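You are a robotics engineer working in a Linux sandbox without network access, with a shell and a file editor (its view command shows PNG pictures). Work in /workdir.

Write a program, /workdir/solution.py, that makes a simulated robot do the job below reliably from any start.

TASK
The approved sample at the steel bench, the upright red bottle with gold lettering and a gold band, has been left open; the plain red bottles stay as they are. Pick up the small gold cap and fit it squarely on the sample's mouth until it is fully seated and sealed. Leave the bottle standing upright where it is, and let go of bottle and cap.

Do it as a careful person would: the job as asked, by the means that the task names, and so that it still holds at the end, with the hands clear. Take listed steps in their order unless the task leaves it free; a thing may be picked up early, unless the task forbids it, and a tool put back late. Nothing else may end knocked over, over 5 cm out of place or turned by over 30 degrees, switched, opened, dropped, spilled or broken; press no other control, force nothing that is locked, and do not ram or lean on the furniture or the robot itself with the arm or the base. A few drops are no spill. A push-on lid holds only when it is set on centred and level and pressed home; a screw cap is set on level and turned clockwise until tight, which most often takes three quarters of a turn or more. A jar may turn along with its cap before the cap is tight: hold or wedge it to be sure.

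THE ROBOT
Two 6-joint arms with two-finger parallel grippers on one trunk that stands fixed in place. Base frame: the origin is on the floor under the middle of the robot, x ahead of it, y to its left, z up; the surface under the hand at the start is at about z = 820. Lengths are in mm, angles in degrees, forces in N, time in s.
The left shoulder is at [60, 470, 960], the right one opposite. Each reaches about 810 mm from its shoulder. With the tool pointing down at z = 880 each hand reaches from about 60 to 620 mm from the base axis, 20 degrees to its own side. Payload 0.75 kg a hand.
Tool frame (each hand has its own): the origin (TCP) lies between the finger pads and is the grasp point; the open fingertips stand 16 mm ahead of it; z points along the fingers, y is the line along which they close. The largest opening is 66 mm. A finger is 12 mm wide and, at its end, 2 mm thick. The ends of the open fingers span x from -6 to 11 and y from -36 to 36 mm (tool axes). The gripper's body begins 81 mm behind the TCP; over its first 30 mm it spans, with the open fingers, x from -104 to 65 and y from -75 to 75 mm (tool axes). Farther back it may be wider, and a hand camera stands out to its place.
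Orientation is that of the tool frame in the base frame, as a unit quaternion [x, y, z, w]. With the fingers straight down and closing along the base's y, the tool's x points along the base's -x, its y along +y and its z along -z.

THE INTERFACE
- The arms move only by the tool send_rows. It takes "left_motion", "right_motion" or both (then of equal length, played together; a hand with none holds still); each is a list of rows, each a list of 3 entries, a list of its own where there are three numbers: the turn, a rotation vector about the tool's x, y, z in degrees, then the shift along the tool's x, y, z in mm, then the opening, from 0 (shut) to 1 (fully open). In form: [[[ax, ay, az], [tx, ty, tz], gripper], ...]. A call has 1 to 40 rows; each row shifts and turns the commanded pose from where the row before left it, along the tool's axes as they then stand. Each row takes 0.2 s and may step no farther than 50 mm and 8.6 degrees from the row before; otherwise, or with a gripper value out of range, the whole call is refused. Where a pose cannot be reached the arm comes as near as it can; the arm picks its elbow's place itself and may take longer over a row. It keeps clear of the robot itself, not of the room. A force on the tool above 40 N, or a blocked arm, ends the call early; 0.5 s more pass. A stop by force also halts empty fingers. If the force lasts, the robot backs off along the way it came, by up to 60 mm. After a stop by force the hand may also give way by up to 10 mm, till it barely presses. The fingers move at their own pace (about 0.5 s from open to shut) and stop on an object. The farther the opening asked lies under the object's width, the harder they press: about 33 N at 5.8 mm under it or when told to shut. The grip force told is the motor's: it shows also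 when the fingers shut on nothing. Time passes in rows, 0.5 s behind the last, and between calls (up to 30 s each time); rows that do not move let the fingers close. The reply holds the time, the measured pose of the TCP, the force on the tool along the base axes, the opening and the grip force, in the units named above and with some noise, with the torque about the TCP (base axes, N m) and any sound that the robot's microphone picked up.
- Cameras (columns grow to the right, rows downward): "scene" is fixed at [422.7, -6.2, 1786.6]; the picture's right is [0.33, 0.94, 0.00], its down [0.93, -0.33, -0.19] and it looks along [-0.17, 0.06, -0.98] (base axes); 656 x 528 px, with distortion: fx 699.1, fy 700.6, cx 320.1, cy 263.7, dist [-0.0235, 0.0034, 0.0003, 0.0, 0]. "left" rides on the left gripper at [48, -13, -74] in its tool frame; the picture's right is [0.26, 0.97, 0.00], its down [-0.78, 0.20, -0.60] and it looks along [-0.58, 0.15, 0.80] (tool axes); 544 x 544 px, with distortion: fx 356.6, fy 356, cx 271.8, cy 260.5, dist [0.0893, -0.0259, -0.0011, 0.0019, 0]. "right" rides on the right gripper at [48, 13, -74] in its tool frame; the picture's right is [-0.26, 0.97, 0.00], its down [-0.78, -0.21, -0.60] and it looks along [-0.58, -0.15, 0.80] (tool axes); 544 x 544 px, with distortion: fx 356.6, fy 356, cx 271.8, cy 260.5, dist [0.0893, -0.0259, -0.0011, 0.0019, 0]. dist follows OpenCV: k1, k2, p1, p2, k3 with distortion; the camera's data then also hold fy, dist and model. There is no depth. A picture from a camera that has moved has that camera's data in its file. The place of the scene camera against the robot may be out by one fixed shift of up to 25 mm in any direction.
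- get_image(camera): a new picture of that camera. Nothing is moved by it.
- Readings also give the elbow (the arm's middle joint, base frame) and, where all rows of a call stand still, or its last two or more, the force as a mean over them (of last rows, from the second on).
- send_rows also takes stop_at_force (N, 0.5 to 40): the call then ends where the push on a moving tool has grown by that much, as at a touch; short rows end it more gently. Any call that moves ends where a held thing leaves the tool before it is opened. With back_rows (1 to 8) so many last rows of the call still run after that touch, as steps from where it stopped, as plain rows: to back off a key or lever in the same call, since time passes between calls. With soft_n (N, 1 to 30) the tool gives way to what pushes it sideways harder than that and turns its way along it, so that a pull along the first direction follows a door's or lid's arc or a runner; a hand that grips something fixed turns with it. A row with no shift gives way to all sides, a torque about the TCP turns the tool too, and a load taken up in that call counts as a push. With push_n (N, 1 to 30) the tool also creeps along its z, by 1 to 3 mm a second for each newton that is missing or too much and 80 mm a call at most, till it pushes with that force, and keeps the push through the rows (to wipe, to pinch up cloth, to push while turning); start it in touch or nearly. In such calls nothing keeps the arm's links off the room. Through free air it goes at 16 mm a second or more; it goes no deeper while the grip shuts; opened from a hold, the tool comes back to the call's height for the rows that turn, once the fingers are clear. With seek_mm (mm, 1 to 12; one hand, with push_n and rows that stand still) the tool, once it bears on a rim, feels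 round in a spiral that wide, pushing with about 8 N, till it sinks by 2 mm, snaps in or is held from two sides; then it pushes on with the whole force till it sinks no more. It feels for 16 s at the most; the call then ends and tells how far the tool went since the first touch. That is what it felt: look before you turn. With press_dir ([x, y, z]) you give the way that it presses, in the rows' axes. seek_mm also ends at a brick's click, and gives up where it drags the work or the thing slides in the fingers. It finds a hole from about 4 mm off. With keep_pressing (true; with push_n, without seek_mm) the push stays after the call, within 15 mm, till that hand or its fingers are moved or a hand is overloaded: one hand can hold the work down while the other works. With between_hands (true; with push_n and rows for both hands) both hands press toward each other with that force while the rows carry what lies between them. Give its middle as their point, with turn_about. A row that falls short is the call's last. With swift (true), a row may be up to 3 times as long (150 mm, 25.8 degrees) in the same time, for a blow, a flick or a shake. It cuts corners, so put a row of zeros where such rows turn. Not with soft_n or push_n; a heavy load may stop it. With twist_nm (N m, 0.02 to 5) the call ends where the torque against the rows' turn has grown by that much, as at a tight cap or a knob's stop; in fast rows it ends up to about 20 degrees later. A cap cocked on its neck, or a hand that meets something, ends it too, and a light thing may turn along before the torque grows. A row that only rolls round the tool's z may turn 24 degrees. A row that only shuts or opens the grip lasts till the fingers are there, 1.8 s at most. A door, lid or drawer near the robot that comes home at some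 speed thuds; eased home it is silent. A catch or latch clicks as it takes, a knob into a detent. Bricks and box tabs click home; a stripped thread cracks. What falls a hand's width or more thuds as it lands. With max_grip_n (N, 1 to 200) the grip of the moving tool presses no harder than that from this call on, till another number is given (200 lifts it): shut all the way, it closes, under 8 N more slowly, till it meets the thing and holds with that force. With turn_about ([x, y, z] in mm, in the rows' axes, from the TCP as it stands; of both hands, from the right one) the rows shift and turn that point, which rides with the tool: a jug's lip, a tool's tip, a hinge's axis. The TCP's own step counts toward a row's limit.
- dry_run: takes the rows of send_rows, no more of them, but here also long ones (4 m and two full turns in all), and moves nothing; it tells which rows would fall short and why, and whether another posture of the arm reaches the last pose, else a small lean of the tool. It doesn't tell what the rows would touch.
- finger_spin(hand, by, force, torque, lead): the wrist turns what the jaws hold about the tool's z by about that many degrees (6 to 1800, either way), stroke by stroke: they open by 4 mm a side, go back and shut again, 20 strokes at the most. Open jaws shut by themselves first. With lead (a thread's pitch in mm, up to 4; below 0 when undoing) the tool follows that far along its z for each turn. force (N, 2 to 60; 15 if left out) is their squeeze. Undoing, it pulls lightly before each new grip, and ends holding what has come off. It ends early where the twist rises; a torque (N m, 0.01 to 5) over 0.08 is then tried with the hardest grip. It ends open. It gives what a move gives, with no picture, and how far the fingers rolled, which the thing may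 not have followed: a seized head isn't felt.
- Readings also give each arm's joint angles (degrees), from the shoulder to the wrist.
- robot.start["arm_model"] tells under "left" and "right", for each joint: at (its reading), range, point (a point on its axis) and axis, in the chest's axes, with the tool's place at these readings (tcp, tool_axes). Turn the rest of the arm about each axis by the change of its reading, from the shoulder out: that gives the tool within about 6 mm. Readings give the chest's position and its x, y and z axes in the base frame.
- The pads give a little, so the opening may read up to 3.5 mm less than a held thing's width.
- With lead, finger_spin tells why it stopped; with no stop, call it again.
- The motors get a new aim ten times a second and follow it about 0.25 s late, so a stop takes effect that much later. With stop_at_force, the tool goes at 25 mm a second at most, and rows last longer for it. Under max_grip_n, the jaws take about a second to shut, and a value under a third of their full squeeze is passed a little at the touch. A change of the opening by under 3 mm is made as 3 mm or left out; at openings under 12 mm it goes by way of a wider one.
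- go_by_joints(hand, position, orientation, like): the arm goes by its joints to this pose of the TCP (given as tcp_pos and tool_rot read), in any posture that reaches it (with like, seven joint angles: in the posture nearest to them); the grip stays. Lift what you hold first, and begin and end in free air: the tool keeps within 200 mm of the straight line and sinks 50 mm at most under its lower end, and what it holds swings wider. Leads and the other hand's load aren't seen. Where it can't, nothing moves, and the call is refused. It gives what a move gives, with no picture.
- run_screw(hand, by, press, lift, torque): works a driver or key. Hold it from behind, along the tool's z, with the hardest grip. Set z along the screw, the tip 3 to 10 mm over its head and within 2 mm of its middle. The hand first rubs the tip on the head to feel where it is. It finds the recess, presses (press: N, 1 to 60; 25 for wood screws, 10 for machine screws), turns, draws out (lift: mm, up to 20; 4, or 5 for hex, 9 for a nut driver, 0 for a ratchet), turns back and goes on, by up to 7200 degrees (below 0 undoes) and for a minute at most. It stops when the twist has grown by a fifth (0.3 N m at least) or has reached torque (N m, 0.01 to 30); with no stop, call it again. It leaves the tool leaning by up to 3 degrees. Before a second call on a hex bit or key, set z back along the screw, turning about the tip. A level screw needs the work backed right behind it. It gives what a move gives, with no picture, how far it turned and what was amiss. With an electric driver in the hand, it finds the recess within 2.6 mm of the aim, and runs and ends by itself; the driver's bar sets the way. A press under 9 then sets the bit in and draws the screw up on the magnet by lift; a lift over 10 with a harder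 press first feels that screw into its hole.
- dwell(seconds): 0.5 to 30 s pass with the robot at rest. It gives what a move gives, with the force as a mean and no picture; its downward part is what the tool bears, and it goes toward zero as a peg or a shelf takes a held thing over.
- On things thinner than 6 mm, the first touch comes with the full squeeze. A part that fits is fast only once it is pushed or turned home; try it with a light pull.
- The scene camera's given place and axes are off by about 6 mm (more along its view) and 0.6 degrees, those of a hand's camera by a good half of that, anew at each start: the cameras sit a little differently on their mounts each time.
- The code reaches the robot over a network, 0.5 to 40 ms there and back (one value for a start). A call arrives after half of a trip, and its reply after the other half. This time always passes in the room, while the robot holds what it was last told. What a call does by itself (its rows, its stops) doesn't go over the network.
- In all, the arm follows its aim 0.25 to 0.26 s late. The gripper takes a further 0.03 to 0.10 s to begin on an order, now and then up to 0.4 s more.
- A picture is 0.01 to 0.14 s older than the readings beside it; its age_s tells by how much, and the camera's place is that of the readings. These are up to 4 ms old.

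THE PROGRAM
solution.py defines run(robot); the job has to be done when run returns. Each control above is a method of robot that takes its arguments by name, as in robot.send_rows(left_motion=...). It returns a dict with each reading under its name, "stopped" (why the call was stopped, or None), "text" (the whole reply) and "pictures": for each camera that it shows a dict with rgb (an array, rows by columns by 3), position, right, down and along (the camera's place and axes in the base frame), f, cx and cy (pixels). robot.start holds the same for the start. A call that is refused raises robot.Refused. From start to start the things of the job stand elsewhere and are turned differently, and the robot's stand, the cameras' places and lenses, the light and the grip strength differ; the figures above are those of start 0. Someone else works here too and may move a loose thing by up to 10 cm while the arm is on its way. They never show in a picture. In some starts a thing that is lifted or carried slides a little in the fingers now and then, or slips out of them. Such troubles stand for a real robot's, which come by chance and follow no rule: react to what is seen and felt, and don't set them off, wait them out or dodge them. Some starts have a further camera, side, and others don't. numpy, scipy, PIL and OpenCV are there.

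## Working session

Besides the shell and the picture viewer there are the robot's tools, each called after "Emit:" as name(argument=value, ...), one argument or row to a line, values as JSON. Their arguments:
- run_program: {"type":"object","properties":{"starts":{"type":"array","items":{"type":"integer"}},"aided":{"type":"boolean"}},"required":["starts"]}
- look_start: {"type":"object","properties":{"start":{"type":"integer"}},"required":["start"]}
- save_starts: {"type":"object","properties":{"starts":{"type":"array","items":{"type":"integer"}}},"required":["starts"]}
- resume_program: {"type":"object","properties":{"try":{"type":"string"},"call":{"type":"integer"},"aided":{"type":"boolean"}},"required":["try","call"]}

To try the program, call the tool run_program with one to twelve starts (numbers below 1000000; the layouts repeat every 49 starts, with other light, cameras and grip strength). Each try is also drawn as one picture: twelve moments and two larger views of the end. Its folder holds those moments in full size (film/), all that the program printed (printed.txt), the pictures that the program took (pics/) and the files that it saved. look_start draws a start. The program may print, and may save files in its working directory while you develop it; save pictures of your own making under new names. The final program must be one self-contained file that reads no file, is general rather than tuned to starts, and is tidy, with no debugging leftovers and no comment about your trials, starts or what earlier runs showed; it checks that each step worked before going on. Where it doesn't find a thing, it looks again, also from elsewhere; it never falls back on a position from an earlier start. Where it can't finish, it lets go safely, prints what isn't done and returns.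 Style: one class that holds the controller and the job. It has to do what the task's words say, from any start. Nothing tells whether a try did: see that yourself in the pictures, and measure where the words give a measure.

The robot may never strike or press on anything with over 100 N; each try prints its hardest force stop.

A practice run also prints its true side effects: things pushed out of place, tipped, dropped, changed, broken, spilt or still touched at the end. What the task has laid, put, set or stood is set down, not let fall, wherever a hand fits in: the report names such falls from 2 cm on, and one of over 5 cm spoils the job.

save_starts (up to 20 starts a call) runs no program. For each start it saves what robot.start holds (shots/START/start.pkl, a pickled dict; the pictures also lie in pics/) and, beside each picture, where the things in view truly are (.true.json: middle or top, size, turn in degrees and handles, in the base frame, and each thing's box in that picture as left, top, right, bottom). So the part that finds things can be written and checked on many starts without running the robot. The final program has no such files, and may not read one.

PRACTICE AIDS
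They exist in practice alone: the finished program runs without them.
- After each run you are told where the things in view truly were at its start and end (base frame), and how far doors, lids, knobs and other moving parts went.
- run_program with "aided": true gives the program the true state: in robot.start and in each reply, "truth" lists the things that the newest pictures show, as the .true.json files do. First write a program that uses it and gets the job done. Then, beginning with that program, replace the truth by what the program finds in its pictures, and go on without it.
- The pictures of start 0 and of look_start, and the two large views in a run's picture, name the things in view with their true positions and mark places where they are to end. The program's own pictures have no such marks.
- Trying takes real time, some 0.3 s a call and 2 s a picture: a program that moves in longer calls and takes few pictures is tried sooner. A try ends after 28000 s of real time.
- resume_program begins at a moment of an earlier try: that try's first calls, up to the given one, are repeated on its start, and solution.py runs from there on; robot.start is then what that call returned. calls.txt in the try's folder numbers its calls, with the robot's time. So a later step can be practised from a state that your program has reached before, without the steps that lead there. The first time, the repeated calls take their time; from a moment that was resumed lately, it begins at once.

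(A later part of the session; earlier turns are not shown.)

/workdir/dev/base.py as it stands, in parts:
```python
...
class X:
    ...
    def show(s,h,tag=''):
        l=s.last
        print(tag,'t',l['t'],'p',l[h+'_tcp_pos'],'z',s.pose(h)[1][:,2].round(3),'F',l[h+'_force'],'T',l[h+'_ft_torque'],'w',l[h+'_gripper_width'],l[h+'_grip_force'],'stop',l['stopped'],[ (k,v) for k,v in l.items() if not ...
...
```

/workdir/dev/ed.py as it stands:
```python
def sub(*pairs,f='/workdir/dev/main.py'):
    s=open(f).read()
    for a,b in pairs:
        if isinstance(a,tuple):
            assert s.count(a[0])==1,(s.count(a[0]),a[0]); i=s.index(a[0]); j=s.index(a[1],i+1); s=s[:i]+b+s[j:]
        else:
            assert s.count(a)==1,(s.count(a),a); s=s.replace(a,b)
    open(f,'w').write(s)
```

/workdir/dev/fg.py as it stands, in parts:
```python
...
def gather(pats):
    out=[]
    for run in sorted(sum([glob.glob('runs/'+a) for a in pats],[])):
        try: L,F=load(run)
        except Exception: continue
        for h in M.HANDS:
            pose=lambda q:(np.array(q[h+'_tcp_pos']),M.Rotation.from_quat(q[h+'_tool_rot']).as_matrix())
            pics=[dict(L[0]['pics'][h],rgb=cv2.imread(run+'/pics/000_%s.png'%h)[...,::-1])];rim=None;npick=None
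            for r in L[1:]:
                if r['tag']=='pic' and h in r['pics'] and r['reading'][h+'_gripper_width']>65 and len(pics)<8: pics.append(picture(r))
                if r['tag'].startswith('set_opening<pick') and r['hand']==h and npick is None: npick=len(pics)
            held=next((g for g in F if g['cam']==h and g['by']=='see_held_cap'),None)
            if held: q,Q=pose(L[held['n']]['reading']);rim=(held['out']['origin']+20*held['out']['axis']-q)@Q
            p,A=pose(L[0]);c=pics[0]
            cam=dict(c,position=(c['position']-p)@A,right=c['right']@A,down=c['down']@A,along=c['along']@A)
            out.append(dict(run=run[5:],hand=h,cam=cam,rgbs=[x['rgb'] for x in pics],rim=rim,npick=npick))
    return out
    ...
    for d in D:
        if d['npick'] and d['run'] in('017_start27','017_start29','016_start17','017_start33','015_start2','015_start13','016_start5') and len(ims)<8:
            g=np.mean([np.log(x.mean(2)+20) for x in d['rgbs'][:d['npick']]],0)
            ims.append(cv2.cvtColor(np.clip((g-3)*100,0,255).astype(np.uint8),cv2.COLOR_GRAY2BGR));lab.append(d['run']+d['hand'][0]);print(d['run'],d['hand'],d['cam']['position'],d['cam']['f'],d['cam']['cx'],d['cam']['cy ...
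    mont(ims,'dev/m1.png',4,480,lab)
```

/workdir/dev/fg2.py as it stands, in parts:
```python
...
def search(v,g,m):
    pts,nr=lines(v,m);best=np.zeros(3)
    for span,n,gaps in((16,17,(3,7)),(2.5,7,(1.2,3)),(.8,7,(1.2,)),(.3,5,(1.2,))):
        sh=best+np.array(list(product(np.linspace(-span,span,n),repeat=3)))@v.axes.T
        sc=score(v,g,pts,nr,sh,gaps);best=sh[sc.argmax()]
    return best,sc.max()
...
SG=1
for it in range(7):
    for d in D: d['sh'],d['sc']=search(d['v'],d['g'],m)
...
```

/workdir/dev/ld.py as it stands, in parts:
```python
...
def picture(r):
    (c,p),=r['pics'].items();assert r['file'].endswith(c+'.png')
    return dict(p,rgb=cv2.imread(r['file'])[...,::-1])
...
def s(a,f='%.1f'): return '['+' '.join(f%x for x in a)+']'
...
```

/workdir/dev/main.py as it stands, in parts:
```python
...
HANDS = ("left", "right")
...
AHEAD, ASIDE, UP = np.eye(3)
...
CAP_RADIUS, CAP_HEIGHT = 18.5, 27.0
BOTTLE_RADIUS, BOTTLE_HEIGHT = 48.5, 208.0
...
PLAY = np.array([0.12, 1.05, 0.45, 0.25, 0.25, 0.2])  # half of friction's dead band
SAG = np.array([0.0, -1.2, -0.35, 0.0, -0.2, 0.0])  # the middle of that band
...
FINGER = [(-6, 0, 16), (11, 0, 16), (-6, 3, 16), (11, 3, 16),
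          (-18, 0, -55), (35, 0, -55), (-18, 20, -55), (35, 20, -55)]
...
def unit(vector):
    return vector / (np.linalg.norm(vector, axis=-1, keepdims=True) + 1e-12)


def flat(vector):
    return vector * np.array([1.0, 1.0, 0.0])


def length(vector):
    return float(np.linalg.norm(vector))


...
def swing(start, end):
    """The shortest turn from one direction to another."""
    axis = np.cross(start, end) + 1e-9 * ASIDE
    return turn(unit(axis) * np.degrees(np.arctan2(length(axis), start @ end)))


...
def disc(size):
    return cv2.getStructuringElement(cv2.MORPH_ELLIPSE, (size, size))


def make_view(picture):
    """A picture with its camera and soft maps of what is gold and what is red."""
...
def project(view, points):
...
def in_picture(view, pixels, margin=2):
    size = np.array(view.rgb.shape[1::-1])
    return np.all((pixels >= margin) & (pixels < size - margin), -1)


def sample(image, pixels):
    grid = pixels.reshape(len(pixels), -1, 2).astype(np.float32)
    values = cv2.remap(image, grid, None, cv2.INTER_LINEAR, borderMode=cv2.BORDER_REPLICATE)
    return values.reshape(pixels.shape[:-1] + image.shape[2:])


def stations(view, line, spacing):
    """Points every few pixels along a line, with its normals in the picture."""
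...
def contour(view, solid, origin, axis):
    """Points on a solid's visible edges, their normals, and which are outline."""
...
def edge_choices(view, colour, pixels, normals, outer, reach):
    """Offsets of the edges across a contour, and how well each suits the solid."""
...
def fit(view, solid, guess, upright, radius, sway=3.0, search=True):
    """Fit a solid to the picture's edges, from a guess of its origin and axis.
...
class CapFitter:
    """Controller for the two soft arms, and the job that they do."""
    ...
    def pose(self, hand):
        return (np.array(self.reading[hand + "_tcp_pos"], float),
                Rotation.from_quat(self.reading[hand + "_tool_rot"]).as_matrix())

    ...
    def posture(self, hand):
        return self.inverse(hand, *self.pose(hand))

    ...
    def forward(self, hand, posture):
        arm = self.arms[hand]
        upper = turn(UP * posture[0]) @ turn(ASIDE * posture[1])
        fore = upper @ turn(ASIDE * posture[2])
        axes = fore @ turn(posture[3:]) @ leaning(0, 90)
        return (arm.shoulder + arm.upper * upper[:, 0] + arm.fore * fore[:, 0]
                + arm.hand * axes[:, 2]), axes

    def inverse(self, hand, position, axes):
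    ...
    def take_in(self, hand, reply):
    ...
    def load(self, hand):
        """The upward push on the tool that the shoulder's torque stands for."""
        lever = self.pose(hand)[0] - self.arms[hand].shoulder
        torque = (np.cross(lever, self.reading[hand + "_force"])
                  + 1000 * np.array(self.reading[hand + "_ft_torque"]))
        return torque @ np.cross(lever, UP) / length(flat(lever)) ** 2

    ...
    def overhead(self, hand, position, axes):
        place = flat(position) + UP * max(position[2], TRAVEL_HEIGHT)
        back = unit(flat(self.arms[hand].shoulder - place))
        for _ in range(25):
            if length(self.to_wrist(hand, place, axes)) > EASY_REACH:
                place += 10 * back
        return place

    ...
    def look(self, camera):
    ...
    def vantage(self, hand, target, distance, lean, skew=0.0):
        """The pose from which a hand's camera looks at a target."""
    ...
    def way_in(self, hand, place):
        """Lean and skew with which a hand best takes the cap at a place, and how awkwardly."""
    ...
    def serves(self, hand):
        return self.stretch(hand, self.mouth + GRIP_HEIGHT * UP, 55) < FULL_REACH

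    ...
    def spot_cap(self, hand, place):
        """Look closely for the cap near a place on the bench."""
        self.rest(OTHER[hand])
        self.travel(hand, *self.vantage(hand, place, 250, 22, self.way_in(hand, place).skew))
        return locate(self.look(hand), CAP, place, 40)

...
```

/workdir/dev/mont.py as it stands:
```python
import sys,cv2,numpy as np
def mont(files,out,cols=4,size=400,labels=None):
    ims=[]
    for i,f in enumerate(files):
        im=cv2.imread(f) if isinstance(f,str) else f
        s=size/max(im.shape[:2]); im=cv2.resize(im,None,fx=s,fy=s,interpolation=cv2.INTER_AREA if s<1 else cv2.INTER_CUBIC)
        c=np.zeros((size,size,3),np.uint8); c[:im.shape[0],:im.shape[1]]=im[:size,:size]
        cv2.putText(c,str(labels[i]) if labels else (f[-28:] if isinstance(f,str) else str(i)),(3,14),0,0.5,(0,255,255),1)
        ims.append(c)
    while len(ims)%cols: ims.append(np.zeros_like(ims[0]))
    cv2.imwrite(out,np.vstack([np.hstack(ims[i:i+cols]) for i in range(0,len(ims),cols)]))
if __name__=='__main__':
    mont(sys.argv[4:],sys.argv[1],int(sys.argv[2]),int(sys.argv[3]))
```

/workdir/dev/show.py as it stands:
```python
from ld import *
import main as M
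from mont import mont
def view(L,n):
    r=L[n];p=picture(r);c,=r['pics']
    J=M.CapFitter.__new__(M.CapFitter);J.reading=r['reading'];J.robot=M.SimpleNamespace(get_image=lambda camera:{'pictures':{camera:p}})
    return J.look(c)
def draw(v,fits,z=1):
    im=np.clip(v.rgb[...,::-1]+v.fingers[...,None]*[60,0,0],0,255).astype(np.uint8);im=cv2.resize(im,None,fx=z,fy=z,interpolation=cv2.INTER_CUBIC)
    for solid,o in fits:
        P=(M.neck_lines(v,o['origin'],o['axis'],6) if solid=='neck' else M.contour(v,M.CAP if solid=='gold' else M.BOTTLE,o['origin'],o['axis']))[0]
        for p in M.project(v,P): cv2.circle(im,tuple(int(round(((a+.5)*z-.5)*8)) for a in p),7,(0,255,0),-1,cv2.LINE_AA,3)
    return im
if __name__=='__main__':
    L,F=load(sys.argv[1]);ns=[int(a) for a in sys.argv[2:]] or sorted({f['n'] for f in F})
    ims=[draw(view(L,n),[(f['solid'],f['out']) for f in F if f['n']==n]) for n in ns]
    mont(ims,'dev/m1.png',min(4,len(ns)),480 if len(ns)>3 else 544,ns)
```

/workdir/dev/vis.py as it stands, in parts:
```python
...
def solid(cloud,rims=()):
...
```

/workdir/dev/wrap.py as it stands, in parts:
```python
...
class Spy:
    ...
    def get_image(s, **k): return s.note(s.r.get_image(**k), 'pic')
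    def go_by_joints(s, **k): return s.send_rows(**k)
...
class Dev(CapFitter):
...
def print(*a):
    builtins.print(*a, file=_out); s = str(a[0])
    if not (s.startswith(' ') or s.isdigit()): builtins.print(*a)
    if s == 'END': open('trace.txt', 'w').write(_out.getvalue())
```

```bash
cd /workdir; cat > dev/e.py <<'E'
from ed import sub
sub((('FINGER = [(-6, 0, 16)','HAND_CORNERS'),'''FINGER = np.array([(-16.3, 0, -60), (-7.4, 0, -14), (-1.6, 0, 16), (8.2, 0, 16),
                   (8.2, 1.8, 16), (14.7, 13.1, -14), (24.7, 30.4, -60)])  # its outline
'''),
(('def rough_place(','def fit(view'),'''def best_shift(view, colour, points, normals, radius):
    """The shift with which an outline best encloses a colour."""
    every = max(1, len(points) // 50)
    points, normals = points[::every], normals[::every]
    axes = swing(UP, unit(points.mean(0) - view.origin))
    best = np.zeros(3)
    for span, depth, count in ((1, 1, 25), (1 / 6, 1 / 3, 7), (1 / 18, 1 / 9, 5)):
        side = np.linspace(-span, span, count)
        grid = np.stack(np.meshgrid(side, side, np.linspace(-depth, depth, 7)), -1)
        shifts = best + radius * grid.reshape(-1, 3) @ axes.T
        pixels = project(view, points + shifts[:, None])
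        step = sum(sample(colour, pixels - gap * normals) - sample(colour, pixels + gap * normals)
                   for gap in (2, 6))
        best = shifts[(step * in_picture(view, pixels)).sum(1).argmax()]
    return best


'''),
('''    origin = rough_place(view, solid, guess, upright, radius) if search else guess
    axis = upright
''','''    origin, axis, colour = guess, upright, getattr(view, solid.colour)
    points, normals, outer = contour(view, solid, origin, axis)
    if search and outer.sum() >= 12:
        origin = guess + best_shift(view, colour, points[outer], normals[outer], radius)
'''),
('''edge_choices(
            view, getattr(view, solid.colour), pixels, normals, outer, reach)''','edge_choices(view, colour, pixels, normals, outer, reach)'),
(('    def look(self, camera):','    def vantage('),'''    def look(self, camera):
        view = make_view(self.robot.get_image(camera=camera)["pictures"][camera])
        if camera in HANDS:
            self.align(camera, view)
        return view

    def align(self, hand, view):
        """Mend the place of a hand's camera by where its fingers show, and mask them."""
        arm, width = self.arms[hand], self.reading[hand + "_gripper_width"]
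        position, axes = self.pose(hand)
        outlines = [position + ((FINGER + width / 2 * ASIDE) * (1, side, 1))[::side] @ axes.T
                    for side in (-1, 1)]
        if width > FULL_WIDTH - 0.5:
            arm.darkness = arm.darkness - np.log(view.rgb.mean(2) + 20)
            tips = zip(*(stations(view, outline[1:-1], 4) for outline in outlines))
            arm.misplaced = best_shift(view, arm.darkness, *map(np.vstack, tips), 15) @ axes
        view.origin -= axes @ arm.misplaced
        for outline in outlines:
            cv2.fillPoly(view.fingers, [project(view, outline).astype(np.int32)], 1)
        view.fingers = cv2.dilate(view.fingers, disc(13))

'''),
('''            play=PLAY.copy(), sag''','''            darkness=0.0, misplaced=np.zeros(3),
            play=PLAY.copy(), sag'''),
('''        self.presses = 0

''','''        self.presses = 0
        for hand in HANDS:
            self.align(hand, make_view(robot.start["pictures"][hand]))

'''),
('FINGERTIP = ','FULL_WIDTH = 66.0\nFINGERTIP = '),
)
E
cd dev; python3 e.py; cd ..
cat > dev/fg3.py <<'E'
src=open('dev/fg2.py').read();exec(src[:src.index('for it in range')])
from mont import mont
import time
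m=np.array([-7.4,-1.6,8.2,14.7,34.8,46.1]);E=[];ims=[]
for d in D:
    h=d['hand'];J=M.CapFitter.__new__(M.CapFitter);J.reading={h+'_tcp_pos':[0,0,0],h+'_tool_rot':[0,0,0,1],h+'_gripper_width':66};J.arms={h:M.SimpleNamespace(darkness=0.)}
    ref=search(d['v'],d['g'],m)[0];e=[]
    for x in d['rgbs'][:3]:
        t=time.time();v=M.make_view(dict(d['cam'],rgb=x));J.align(h,v);e.append(J.arms[h].misplaced-ref)
    E.append(e)
    if len(ims)<4 and d['run'] in('017_start27','015_start13'): ims.append(np.clip(v.rgb[...,::-1]+v.fingers[...,None]*[0,0,70],0,255).astype(np.uint8))
E=np.array(E);print(time.time()-t,E.mean(0),E.std(0),abs(E).max(0));mont(ims,'dev/m1.png',4,400,'abcd')
E
python3 dev/fg3.py
```

```text
0.07799029350280762 [[-0.1  0.2  0.1]
 [ 0.   0.  -0.2]
 [ 0.1  0.  -0.3]] [[1.3 1.2 3. ]
 [0.2 0.2 0.6]
 [0.2 0.2 0.6]] [[ 9.1  8.5 20.9]
 [ 0.5  0.5  1.5]
 [ 0.5  0.5  1.5]]
```

View /workdir/dev/m1.png

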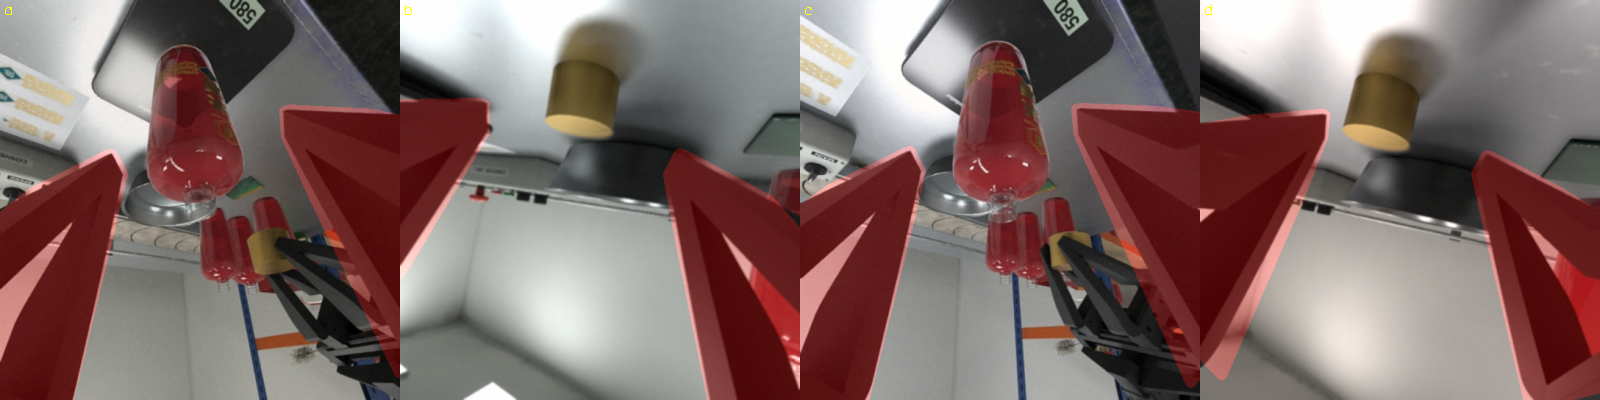

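```bash
cd /workdir; cat > dev/e.py <<'E'
from ed import sub
sub((('FINGER = np.array([','HAND_CORNERS'),'''FINGER_END = [(-7.4, 0, -14), (-1.6, 0, 16), (8.2, 0, 16), (8.2, 1.8, 16), (14.7, 13.1, -14)]
FINGER = np.array(FINGER_END + [(24.7, 30.4, -60), (-16.3, 45, -60), (-16.3, 0, -60)])
'''),
('stations(view, outline[1:-1], 4)','stations(view, outline[:len(FINGER_END)], 4)'))
sub((('def view(L,n):','def draw'),'''def view(L,n):
    J=L[0].get('J')
    if J is None or J.n>=n:
        J=L[0]['J']=M.CapFitter.__new__(M.CapFitter);J.arms={h:M.SimpleNamespace(darkness=0.) for h in M.HANDS};J.reading=L[0];J.n=0
        d=os.path.dirname(next(r['file'] for r in L if 'file' in r))
        for h in M.HANDS:
            for p,rd in [(dict(L[0]['pics'][h],rgb=cv2.imread(d+'/000_%s.png'%h)[...,::-1]),L[0])]+[(picture(r),r['reading']) for r in L if r['tag']=='pic' and h in r['pics']][:1]:
                J.reading=rd;J.align(h,M.make_view(p))
    r=L[n];p=picture(r);c,=r['pics'];J.n=0
    J.reading=r['reading'];J.robot=M.SimpleNamespace(get_image=lambda camera:{'pictures':{camera:p}})
    return J.look(c)
'''),f='/workdir/dev/show.py')
E
cd dev; python3 e.py; cd ..
cat > dev/rb.py <<'E'
from show import *
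rng=np.random.default_rng(0);R=[]
for run in sorted(sum([glob.glob('runs/'+a) for a in sys.argv[1:]],[])):
    L,F=load(run);ns=[r['n'] for r in L if 'note' in r];line=''
    for n in (ns[0],ns[-1]):
        f=[f for f in F if f['n']==n and f['solid']=='red'][-1];v=view(L,n);res=[]
        for k in range(5):
            g=f['guess']+(k>0)*rng.normal(0,12,3)
            a=M.fit(v,M.BOTTLE,g,M.UP,40)
            b=M.fit(v,M.BOTTLE,a.origin,a.axis,30)
            c=max([a,b],key=lambda f:f.support)
            d=max([a]+[M.fit(v,M.BOTTLE,a.origin+h*a.axis,a.axis,20) for h in(-25,0,25)],key=lambda f:f.support)
            res.append((a,c,d))
        best=max([x for r in res for x in r],key=lambda f:f.support)
        e=np.array([[np.linalg.norm(x.origin-best.origin) for x in r] for r in res]);R.append(e)
        line+=' | %d sup %.2f max %s'%(n,best.support,s(e.max(0),'%.0f'))
    print(run[5:],line)
R=np.vstack(R);print((R>6).mean(0),np.median(R,0))
E
time python3 dev/rb.py '016*' '017*'
```

```text
016_start16  | 5 sup 0.77 max [0 0 0] | 65 sup 0.67 max [0 0 0]
016_start17  | 5 sup 0.78 max [0 0 0] | 93 sup 0.70 max [0 0 0]
016_start18  | 5 sup 0.76 max [0 0 1] | 55 sup 0.68 max [0 0 0]
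016_start19  | 5 sup 0.76 max [1 1 1] | 121 sup 0.67 max [1 0 0]
016_start20  | 5 sup 0.79 max [0 0 0] | 135 sup 0.77 max [0 0 0]
016_start21  | 5 sup 0.78 max [0 0 0] | 97 sup 0.70 max [0 0 0]
016_start22  | 5 sup 0.76 max [0 0 0] | 58 sup 0.69 max [0 0 0]
016_start23  | 5 sup 0.78 max [0 0 0] | 59 sup 0.70 max [32 0 0]
016_start24  | 5 sup 0.74 max [2 0 0] | 58 sup 0.63 max [32 3 3]
016_start31  | 5 sup 0.82 max [0 0 0] | 97 sup 0.73 max [0 0 0]
016_start32  | 5 sup 0.77 max [0 0 0] | 112 sup 0.69 max [1 0 0]
016_start5  | 5 sup 0.81 max [0 0 0] | 91 sup 0.72 max [0 0 0]
017_start20  | 5 sup 0.79 max [0 0 0] | 57 sup 0.78 max [0 0 0]
017_start27  | 5 sup 0.78 max [0 0 1] | 55 sup 0.70 max [0 0 0]
017_start28  | 5 sup 0.79 max [1 0 0] | 55 sup 0.72 max [1 0 1]
017_start29  | 5 sup 0.81 max [0 0 1] | 61 sup 0.73 max [0 0 0]
017_start30  | 5 sup 0.78 max [2 0 0] | 58 sup 0.73 max [1 0 0]
017_start33  | 5 sup 0.76 max [1 1 1] | 114 sup 0.67 max [5 5 5]
017_start34  | 5 sup 0.73 max [2 0 0] | 63 sup 0.67 max [0 0 0]
017_start35  | 5 sup 0.69 max [1 1 1] | 98 sup 0.63 max [0 0 0]
017_start36  | 5 sup 0.78 max [0 0 0] | 58 sup 0.69 max [0 0 0]
017_start38  | 5 sup 0.78 max [0 0 0] | 56 sup 0.69 max [0 0 0]
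017_start39  | 5 sup 0.85 max [0 0 0] | 83 sup 0.77 max [0 0 0]
017_start81  | 5 sup 0.84 max [0 0 0] | 326 sup 0.76 max [41 33 0]
[0. 0. 0.] [0.2 0.1 0.2]
real	2m35.243s
user	2m29.266s
sys	0m15.384s
```

```bash
cd /workdir; cat > dev/e.py <<'E'
from ed import sub
sub(('''            found = above if above.support > 0.45 else found
''','''            found = above if above.support > 0.45 else found
        else:
            found = max((fit(view, solid, found.origin + rise * found.axis, found.axis, 20)
                         for rise in (0, 25, -25)), key=lambda again: again.support)
'''),
('''    A cap on which a second one seems to stand is the mirror image in the bench.
''','''    A cap on which a second one seems to stand is the mirror image in the bench;
    the bottle's outline can slide along its taper, so it is tried at several heights.
'''),
(('''        if abs(aim[5]) < 4:''','    def play('),'''        try:
            self.send_by_joints(hand, aim)
        except self.robot.Refused:
            self.send_by_joints(hand, (self.posture(hand) + aim) / 2)
            self.send_by_joints(hand, aim)

    def send_by_joints(self, hand, aim):
        if abs(aim[5]) < 4:
            aim = np.r_[aim[:5], np.clip(aim[5], -0.3 * abs(aim[4]), 0.3 * abs(aim[4]))]
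        position, axes = self.forward(hand, aim)
        reply = self.robot.go_by_joints(
            hand=hand, position=position.tolist(),
            orientation=Rotation.from_matrix(axes).as_quat().tolist(),
            like=[*self.reading[hand + "_joint angles"][:4], 0, float(aim[4]), 0])
        self.arms[hand].aim = aim
        self.take_in(hand, reply)

'''),
)
E
cd dev; python3 e.py; cd ..; sed -n 12,22p runs/017_start33/calls.txt | cut -c1-300; python3 - <<'E'
import sys;sys.path.insert(0,'dev')
from ld import *
L,F=load('runs/017_start33')
for r in L[9:52]:
    if 'hand' in r and r['hand']=='left' and (r['n']<18 or r['n']>29): print(r['n'],r['tag'][:20],r['left_tcp_pos'],r['left_joint angles'],r['aim'])
print(L[0]['arm_model']['left']['range'])
E
```

```text
12 13.7 s go_by_joints
13 13.7 s get_image
14 14.8 s go_by_joints
15 15.9 s send_rows
16 17.2 s go_by_joints
17 18.2 s go_by_joints
18 19.1 s go_by_joints
19 19.9 s go_by_joints
20 20.6 s go_by_joints
21 21.4 s go_by_joints
22 22.2 s go_by_joints
10 Jmove<approach<pick [358.8, 183.3, 879.7] [43.9, 4.6, 0.0, 134.2, 4.8, -0.6, -4.4] [-43.8 -74.2 122.2  -0.5  -1.1   0.3]
12 Jmove<approach<pick [390.6, 166.3, 857.1] [42.4, 13.2, 0.0, 127.8, -9.2, -3.0, 8.3] [-42.  -65.6 115.5   1.2  -3.2  -1. ]
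14 Jmove<pick<fetch_cap [401.8, 152.3, 845.3] [42.5, 17.3, 0.0, 124.1, -17.9, -3.5, 17.2] [-42.6 -61.5 111.9   0.6  -3.7  -1. ]
15 set_opening<pick<fet [403.1, 150.4, 846.0] [42.5, 17.5, 0.0, 123.7, -16.9, -3.5, 16.4] [-42.6 -61.5 111.9   0.6  -3.7  -1. ]
16 Jmove<travel<stand_c [403.7, 153.0, 901.2] [42.2, 9.3, 0.0, 121.6, 9.1, 7.3, -10.0] [-42.1 -71.6 109.6   0.8   7.1  -1.3]
17 Jmove<set_down<stand [408.0, 157.1, 865.5] [42.0, 14.4, 0.0, 123.2, 6.3, 0.6, -6.6] [-42.1 -64.4 112.1   0.3  -0.1  -0. ]
30 set_opening<let_go<s [405.4, 150.1, 845.9] [42.7, 17.8, 0.0, 123.7, -3.5, -4.4, 3.3] [-42.8 -62.  112.2   0.4  -4.4  -0.3]
31 Jmove<let_go<set_dow [405.0, 150.2, 880.1] [42.9, 12.6, 0.0, 122.5, -2.9, 2.2, 2.7] [-42.8 -68.2 110.5   0.1   2.1  -0.3]
32 Jmove<rise<travel [403.1, 148.5, 1110.4] [42.9, -4.8, 0.0, 96.2, 0.9, 45.7, -0.9] [-42.9 -85.5  83.9  -0.   46.   -0.4]
33 move<travel<rest [231.5, 266.9, 1144.3] [50.0, -22.4, 0.0, 96.8, -0.2, 95.2, 0.0] [ -50.  -102.2   85.8    0.1   95.     0.2]
39 move<travel<spot_cap [270.5, 243.4, 902.5] [47.0, -12.4, 0.0, 138.7, 0.3, 32.1, -1.0] [-47.2 -90.9 128.    0.5  31.   -0.5]
41 Jmove<approach<pick [363.9, 182.6, 881.3] [43.4, 4.9, 0.0, 133.4, 2.2, -0.3, -1.9] [-43.3 -73.9 121.5  -0.3  -1.2   0.1]
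43 Jmove<approach<pick [395.2, 165.8, 858.0] [42.0, 13.5, 0.0, 127.1, -10.6, -2.8, 9.8] [-41.6 -65.4 115.1   1.4  -3.3  -1. ]
45 Jmove<pick<fetch_cap [405.1, 152.7, 845.2] [42.3, 17.6, 0.0, 123.6, -13.6, -3.3, 12.7] [-42.3 -61.2 111.7   0.8  -3.9  -1. ]
46 set_opening<pick<fet [406.1, 151.2, 845.7] [42.3, 17.8, 0.0, 123.5, -13.4, -3.7, 12.8] [-42.3 -61.2 111.7   0.8  -3.9  -1. ]
47 Jmove<rise<set_on [407.2, 149.8, 1103.3] [42.3, -3.7, 0.0, 95.7, 1.2, 46.5, -1.5] [-42.1 -84.6  83.7   0.2  46.3  -1.5]
49 move<set_on<advance [314.8, 24.3, 1095.7] [60.0, 4.5, 0.0, 86.9, 0.7, 47.8, 0.4] [-59.9 -74.6  75.   -1.   47.5  -0.6]
[[-175.0, 175.0], [-104.0, 70.0], [0.0, 0.0], [2.0, 178.0], [-175.0, 175.0], [-105.0, 126.0], [-175.0, 175.0]]
```

```bash
cd /workdir; cat dev/main.py dev/wrap.py > solution.py; cat >> solution.py <<'E'
def _job(s):
    h='left';q=s.posture(h);goal=np.array([-42.6,-85,84,0.3,46.3,-1.5])
    p,A=s.pose(h);goal=s.inverse(h,s.overhead(h,p,A),A)+SAG+np.sign(goal-q)*PLAY
    for name,aim in (('full',goal),('full',goal),('half',(q+goal)/2),('quarter',q+(goal-q)/4),('noyaw',q*(1,1,1,1,1,0)),('full',goal)):
        try: s.send_by_joints(h,aim);print('ok',name,s.reading[h+'_joint angles'],s.reading['t'])
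        except s.robot.Refused as e: print('refused',name,e)
Dev.do_job=_job
E
```

```text
(no output)
```

Emit:
resume_program(
  try="017_start33",
  call=15,
  aided=true,
)

```text
start 33: the program ran to its end; ended at 21 s after 9 calls; force stops 0; side effects: sample bottle/cap is still touched; picture: runs/018_start33/film.png
truly, at the start (base frame, mm): approved sample bottle middle [340.0, -45.0, 942.0], turned -90.0 degrees; bench scale tare button middle [244.0, -100.0, 839.0], slid to -0.0 (shut 0.0, open 2.0); bench scale middle [330.0, -45.0, 829.0], turned -90.0 degrees; gold bottle cap middle [400.0, 155.0, 833.0], turned -90.0 degrees; gold band decal middle [483.0, -255.0, 820.0], its own corners [[467.0, -181.0, 820.0], [473.0, -331.0, 820.0], [499.0, -330.0, 820.0], [493.0, -180.0, 820.0]], 100% lying open; plain red bottle middle [525.0, 375.0, 924.0], turned -10.0 degrees; green rubber squeegee middle [510.0, 265.0, 822.0], turned -102.0 degrees; steel water bowl middle [585.0, 105.0, 850.0], turned -90.0 degrees; gold band decal middle [526.0, -255.0, 820.0], its own corners [[513.0, -180.0, 820.0], [513.0, -330.0, 820.0], [539.0, -330.0, 820.0], [539.0, -180.0, 820.0]], 100% lying open
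truly, at the end (base frame, mm): approved sample bottle middle [340.0, -45.0, 942.0], turned -90.0 degrees; gold bottle cap middle [400.0, 155.0, 1099.0], turned -90.0 degrees; plain red bottle middle [525.0, 375.0, 924.0], turned -10.0 degrees; green rubber squeegee middle [510.0, 265.0, 822.0], turned -102.0 degrees; steel water bowl middle [585.0, 105.0, 850.0], turned -90.0 degrees; plain red bottle middle [640.0, 285.0, 924.0], turned -90.0 degrees; bench scale tare button middle [244.0, -100.0, 839.0], slid to -0.0 (shut 0.0, open 2.0); bench scale middle [330.0, -45.0, 829.0], turned -90.0 degrees; plain red bottle middle [640.0, 390.0, 924.0], turned -50.0 degrees; gold band decal middle [483.0, -255.0, 820.0], its own corners [[467.0, -181.0, 820.0], [473.0, -331.0, 820.0], [499.0, -330.0, 820.0], [493.0, -180.0, 820.0]], 100% lying open; gold band decal middle [526.0, -255.0, 820.0], its own corners [[513.0, -180.0, 820.0], [513.0, -330.0, 820.0], [539.0, -330.0, 820.0], [539.0, -180.0, 820.0]], 100% lying open; film with spare decals middle [528.0, -285.0, 820.0], its own corners [[460.0, -165.0, 820.0], [460.0, -405.0, 820.0], [595.0, -405.0, 820.0], [595.0, -165.0, 820.0]], 100% lying open
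truly, parts that move: bench scale tare button slides from 0 (shut) to 2 (open) mm: -0 at the start, -0 to -0 on the way, -0 at the end; conveyor main switch turns from 0 (shut) to 90 (open) degrees: 90 at the start, 90 to 90 on the way, 90 at the end; speed dial turns from 0 (shut) to 180 (open) degrees: 90 at the start, 90 to 90 on the way, 90 at the end
refused full it found no way there; nothing moved
refused full it found no way there; nothing moved
ok half [42.7, 7.6, 0.0, 110.2, 2.1, 21.5, -2.1] 17.7
ok quarter [42.6, 11.5, 0.0, 116.5, 7.8, 9.4, -8.6] 18.7
ok noyaw [42.6, 17.5, 0.0, 123.6, 3.2, -2.9, -3.4] 19.7
ok full [42.7, -4.9, 0.0, 95.8, 1.4, 46.8, -1.2] 21.4
END t 21.4 calls 8 snapped False dips [] presses 0 TRUE rel [ 60.  200.   39.5] tilt 0 0 maxtilt 0 stops 0
```

```bash
cd /workdir; cat > dev/e.py <<'E'
from ed import sub
sub((('    def take_in(self','    def set_opening'),'''    def take_in(self, hand, reply):
        """Note a move's readings and sounds, and what it has done to the commanded poses."""
        self.reading = reply
        if any(line.startswith("heard") and "snap" in line for line in reply["text"].splitlines()):
            self.snapped = True
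        dropped = self.carrier and (reply[self.carrier + "_gripper_width"] < CAP_HEIGHT - 8
                                    or "left the tool" in reply["text"])
        if reply["stopped"]:
            for name, arm in self.arms.items():
                arm.aim, arm.sinking = None if dropped else self.posture(name), False
        elif "out of reach" in reply["text"]:
            self.arms[hand].aim = None
        if dropped:
            self.carrier = None
            raise RuntimeError("the cap slipped out of the fingers")

'''),
('aside < 3 and askew < 5','aside < 7 and askew < 8'),
('elif self.square and self.snapped or self.presses','elif self.snapped or self.presses'),
('SimpleNamespace(lean=lean, skew=skew, cost=cost)','SimpleNamespace(lean=lean, skew=skew, room=room, cost=cost)'),
(('''                if length(flat(place - self.mouth)) < BOTTLE_RADIUS + CAP_RADIUS:''','                cap = self.spot_cap(hand, place)'),'''                hand = min(HANDS, key=lambda hand: self.way_in(hand, place).cost
                           + (0 if self.serves(hand) else 45))
                if self.way_in(hand, place).room < 0:
                    continue
'''),
)
E
cd dev; python3 e.py; cd ..; cat dev/main.py dev/wrap.py > solution.py; python3 -c "import solution"; cp dev/main.py dev/main_v19.py
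```

```text
(no output)
```

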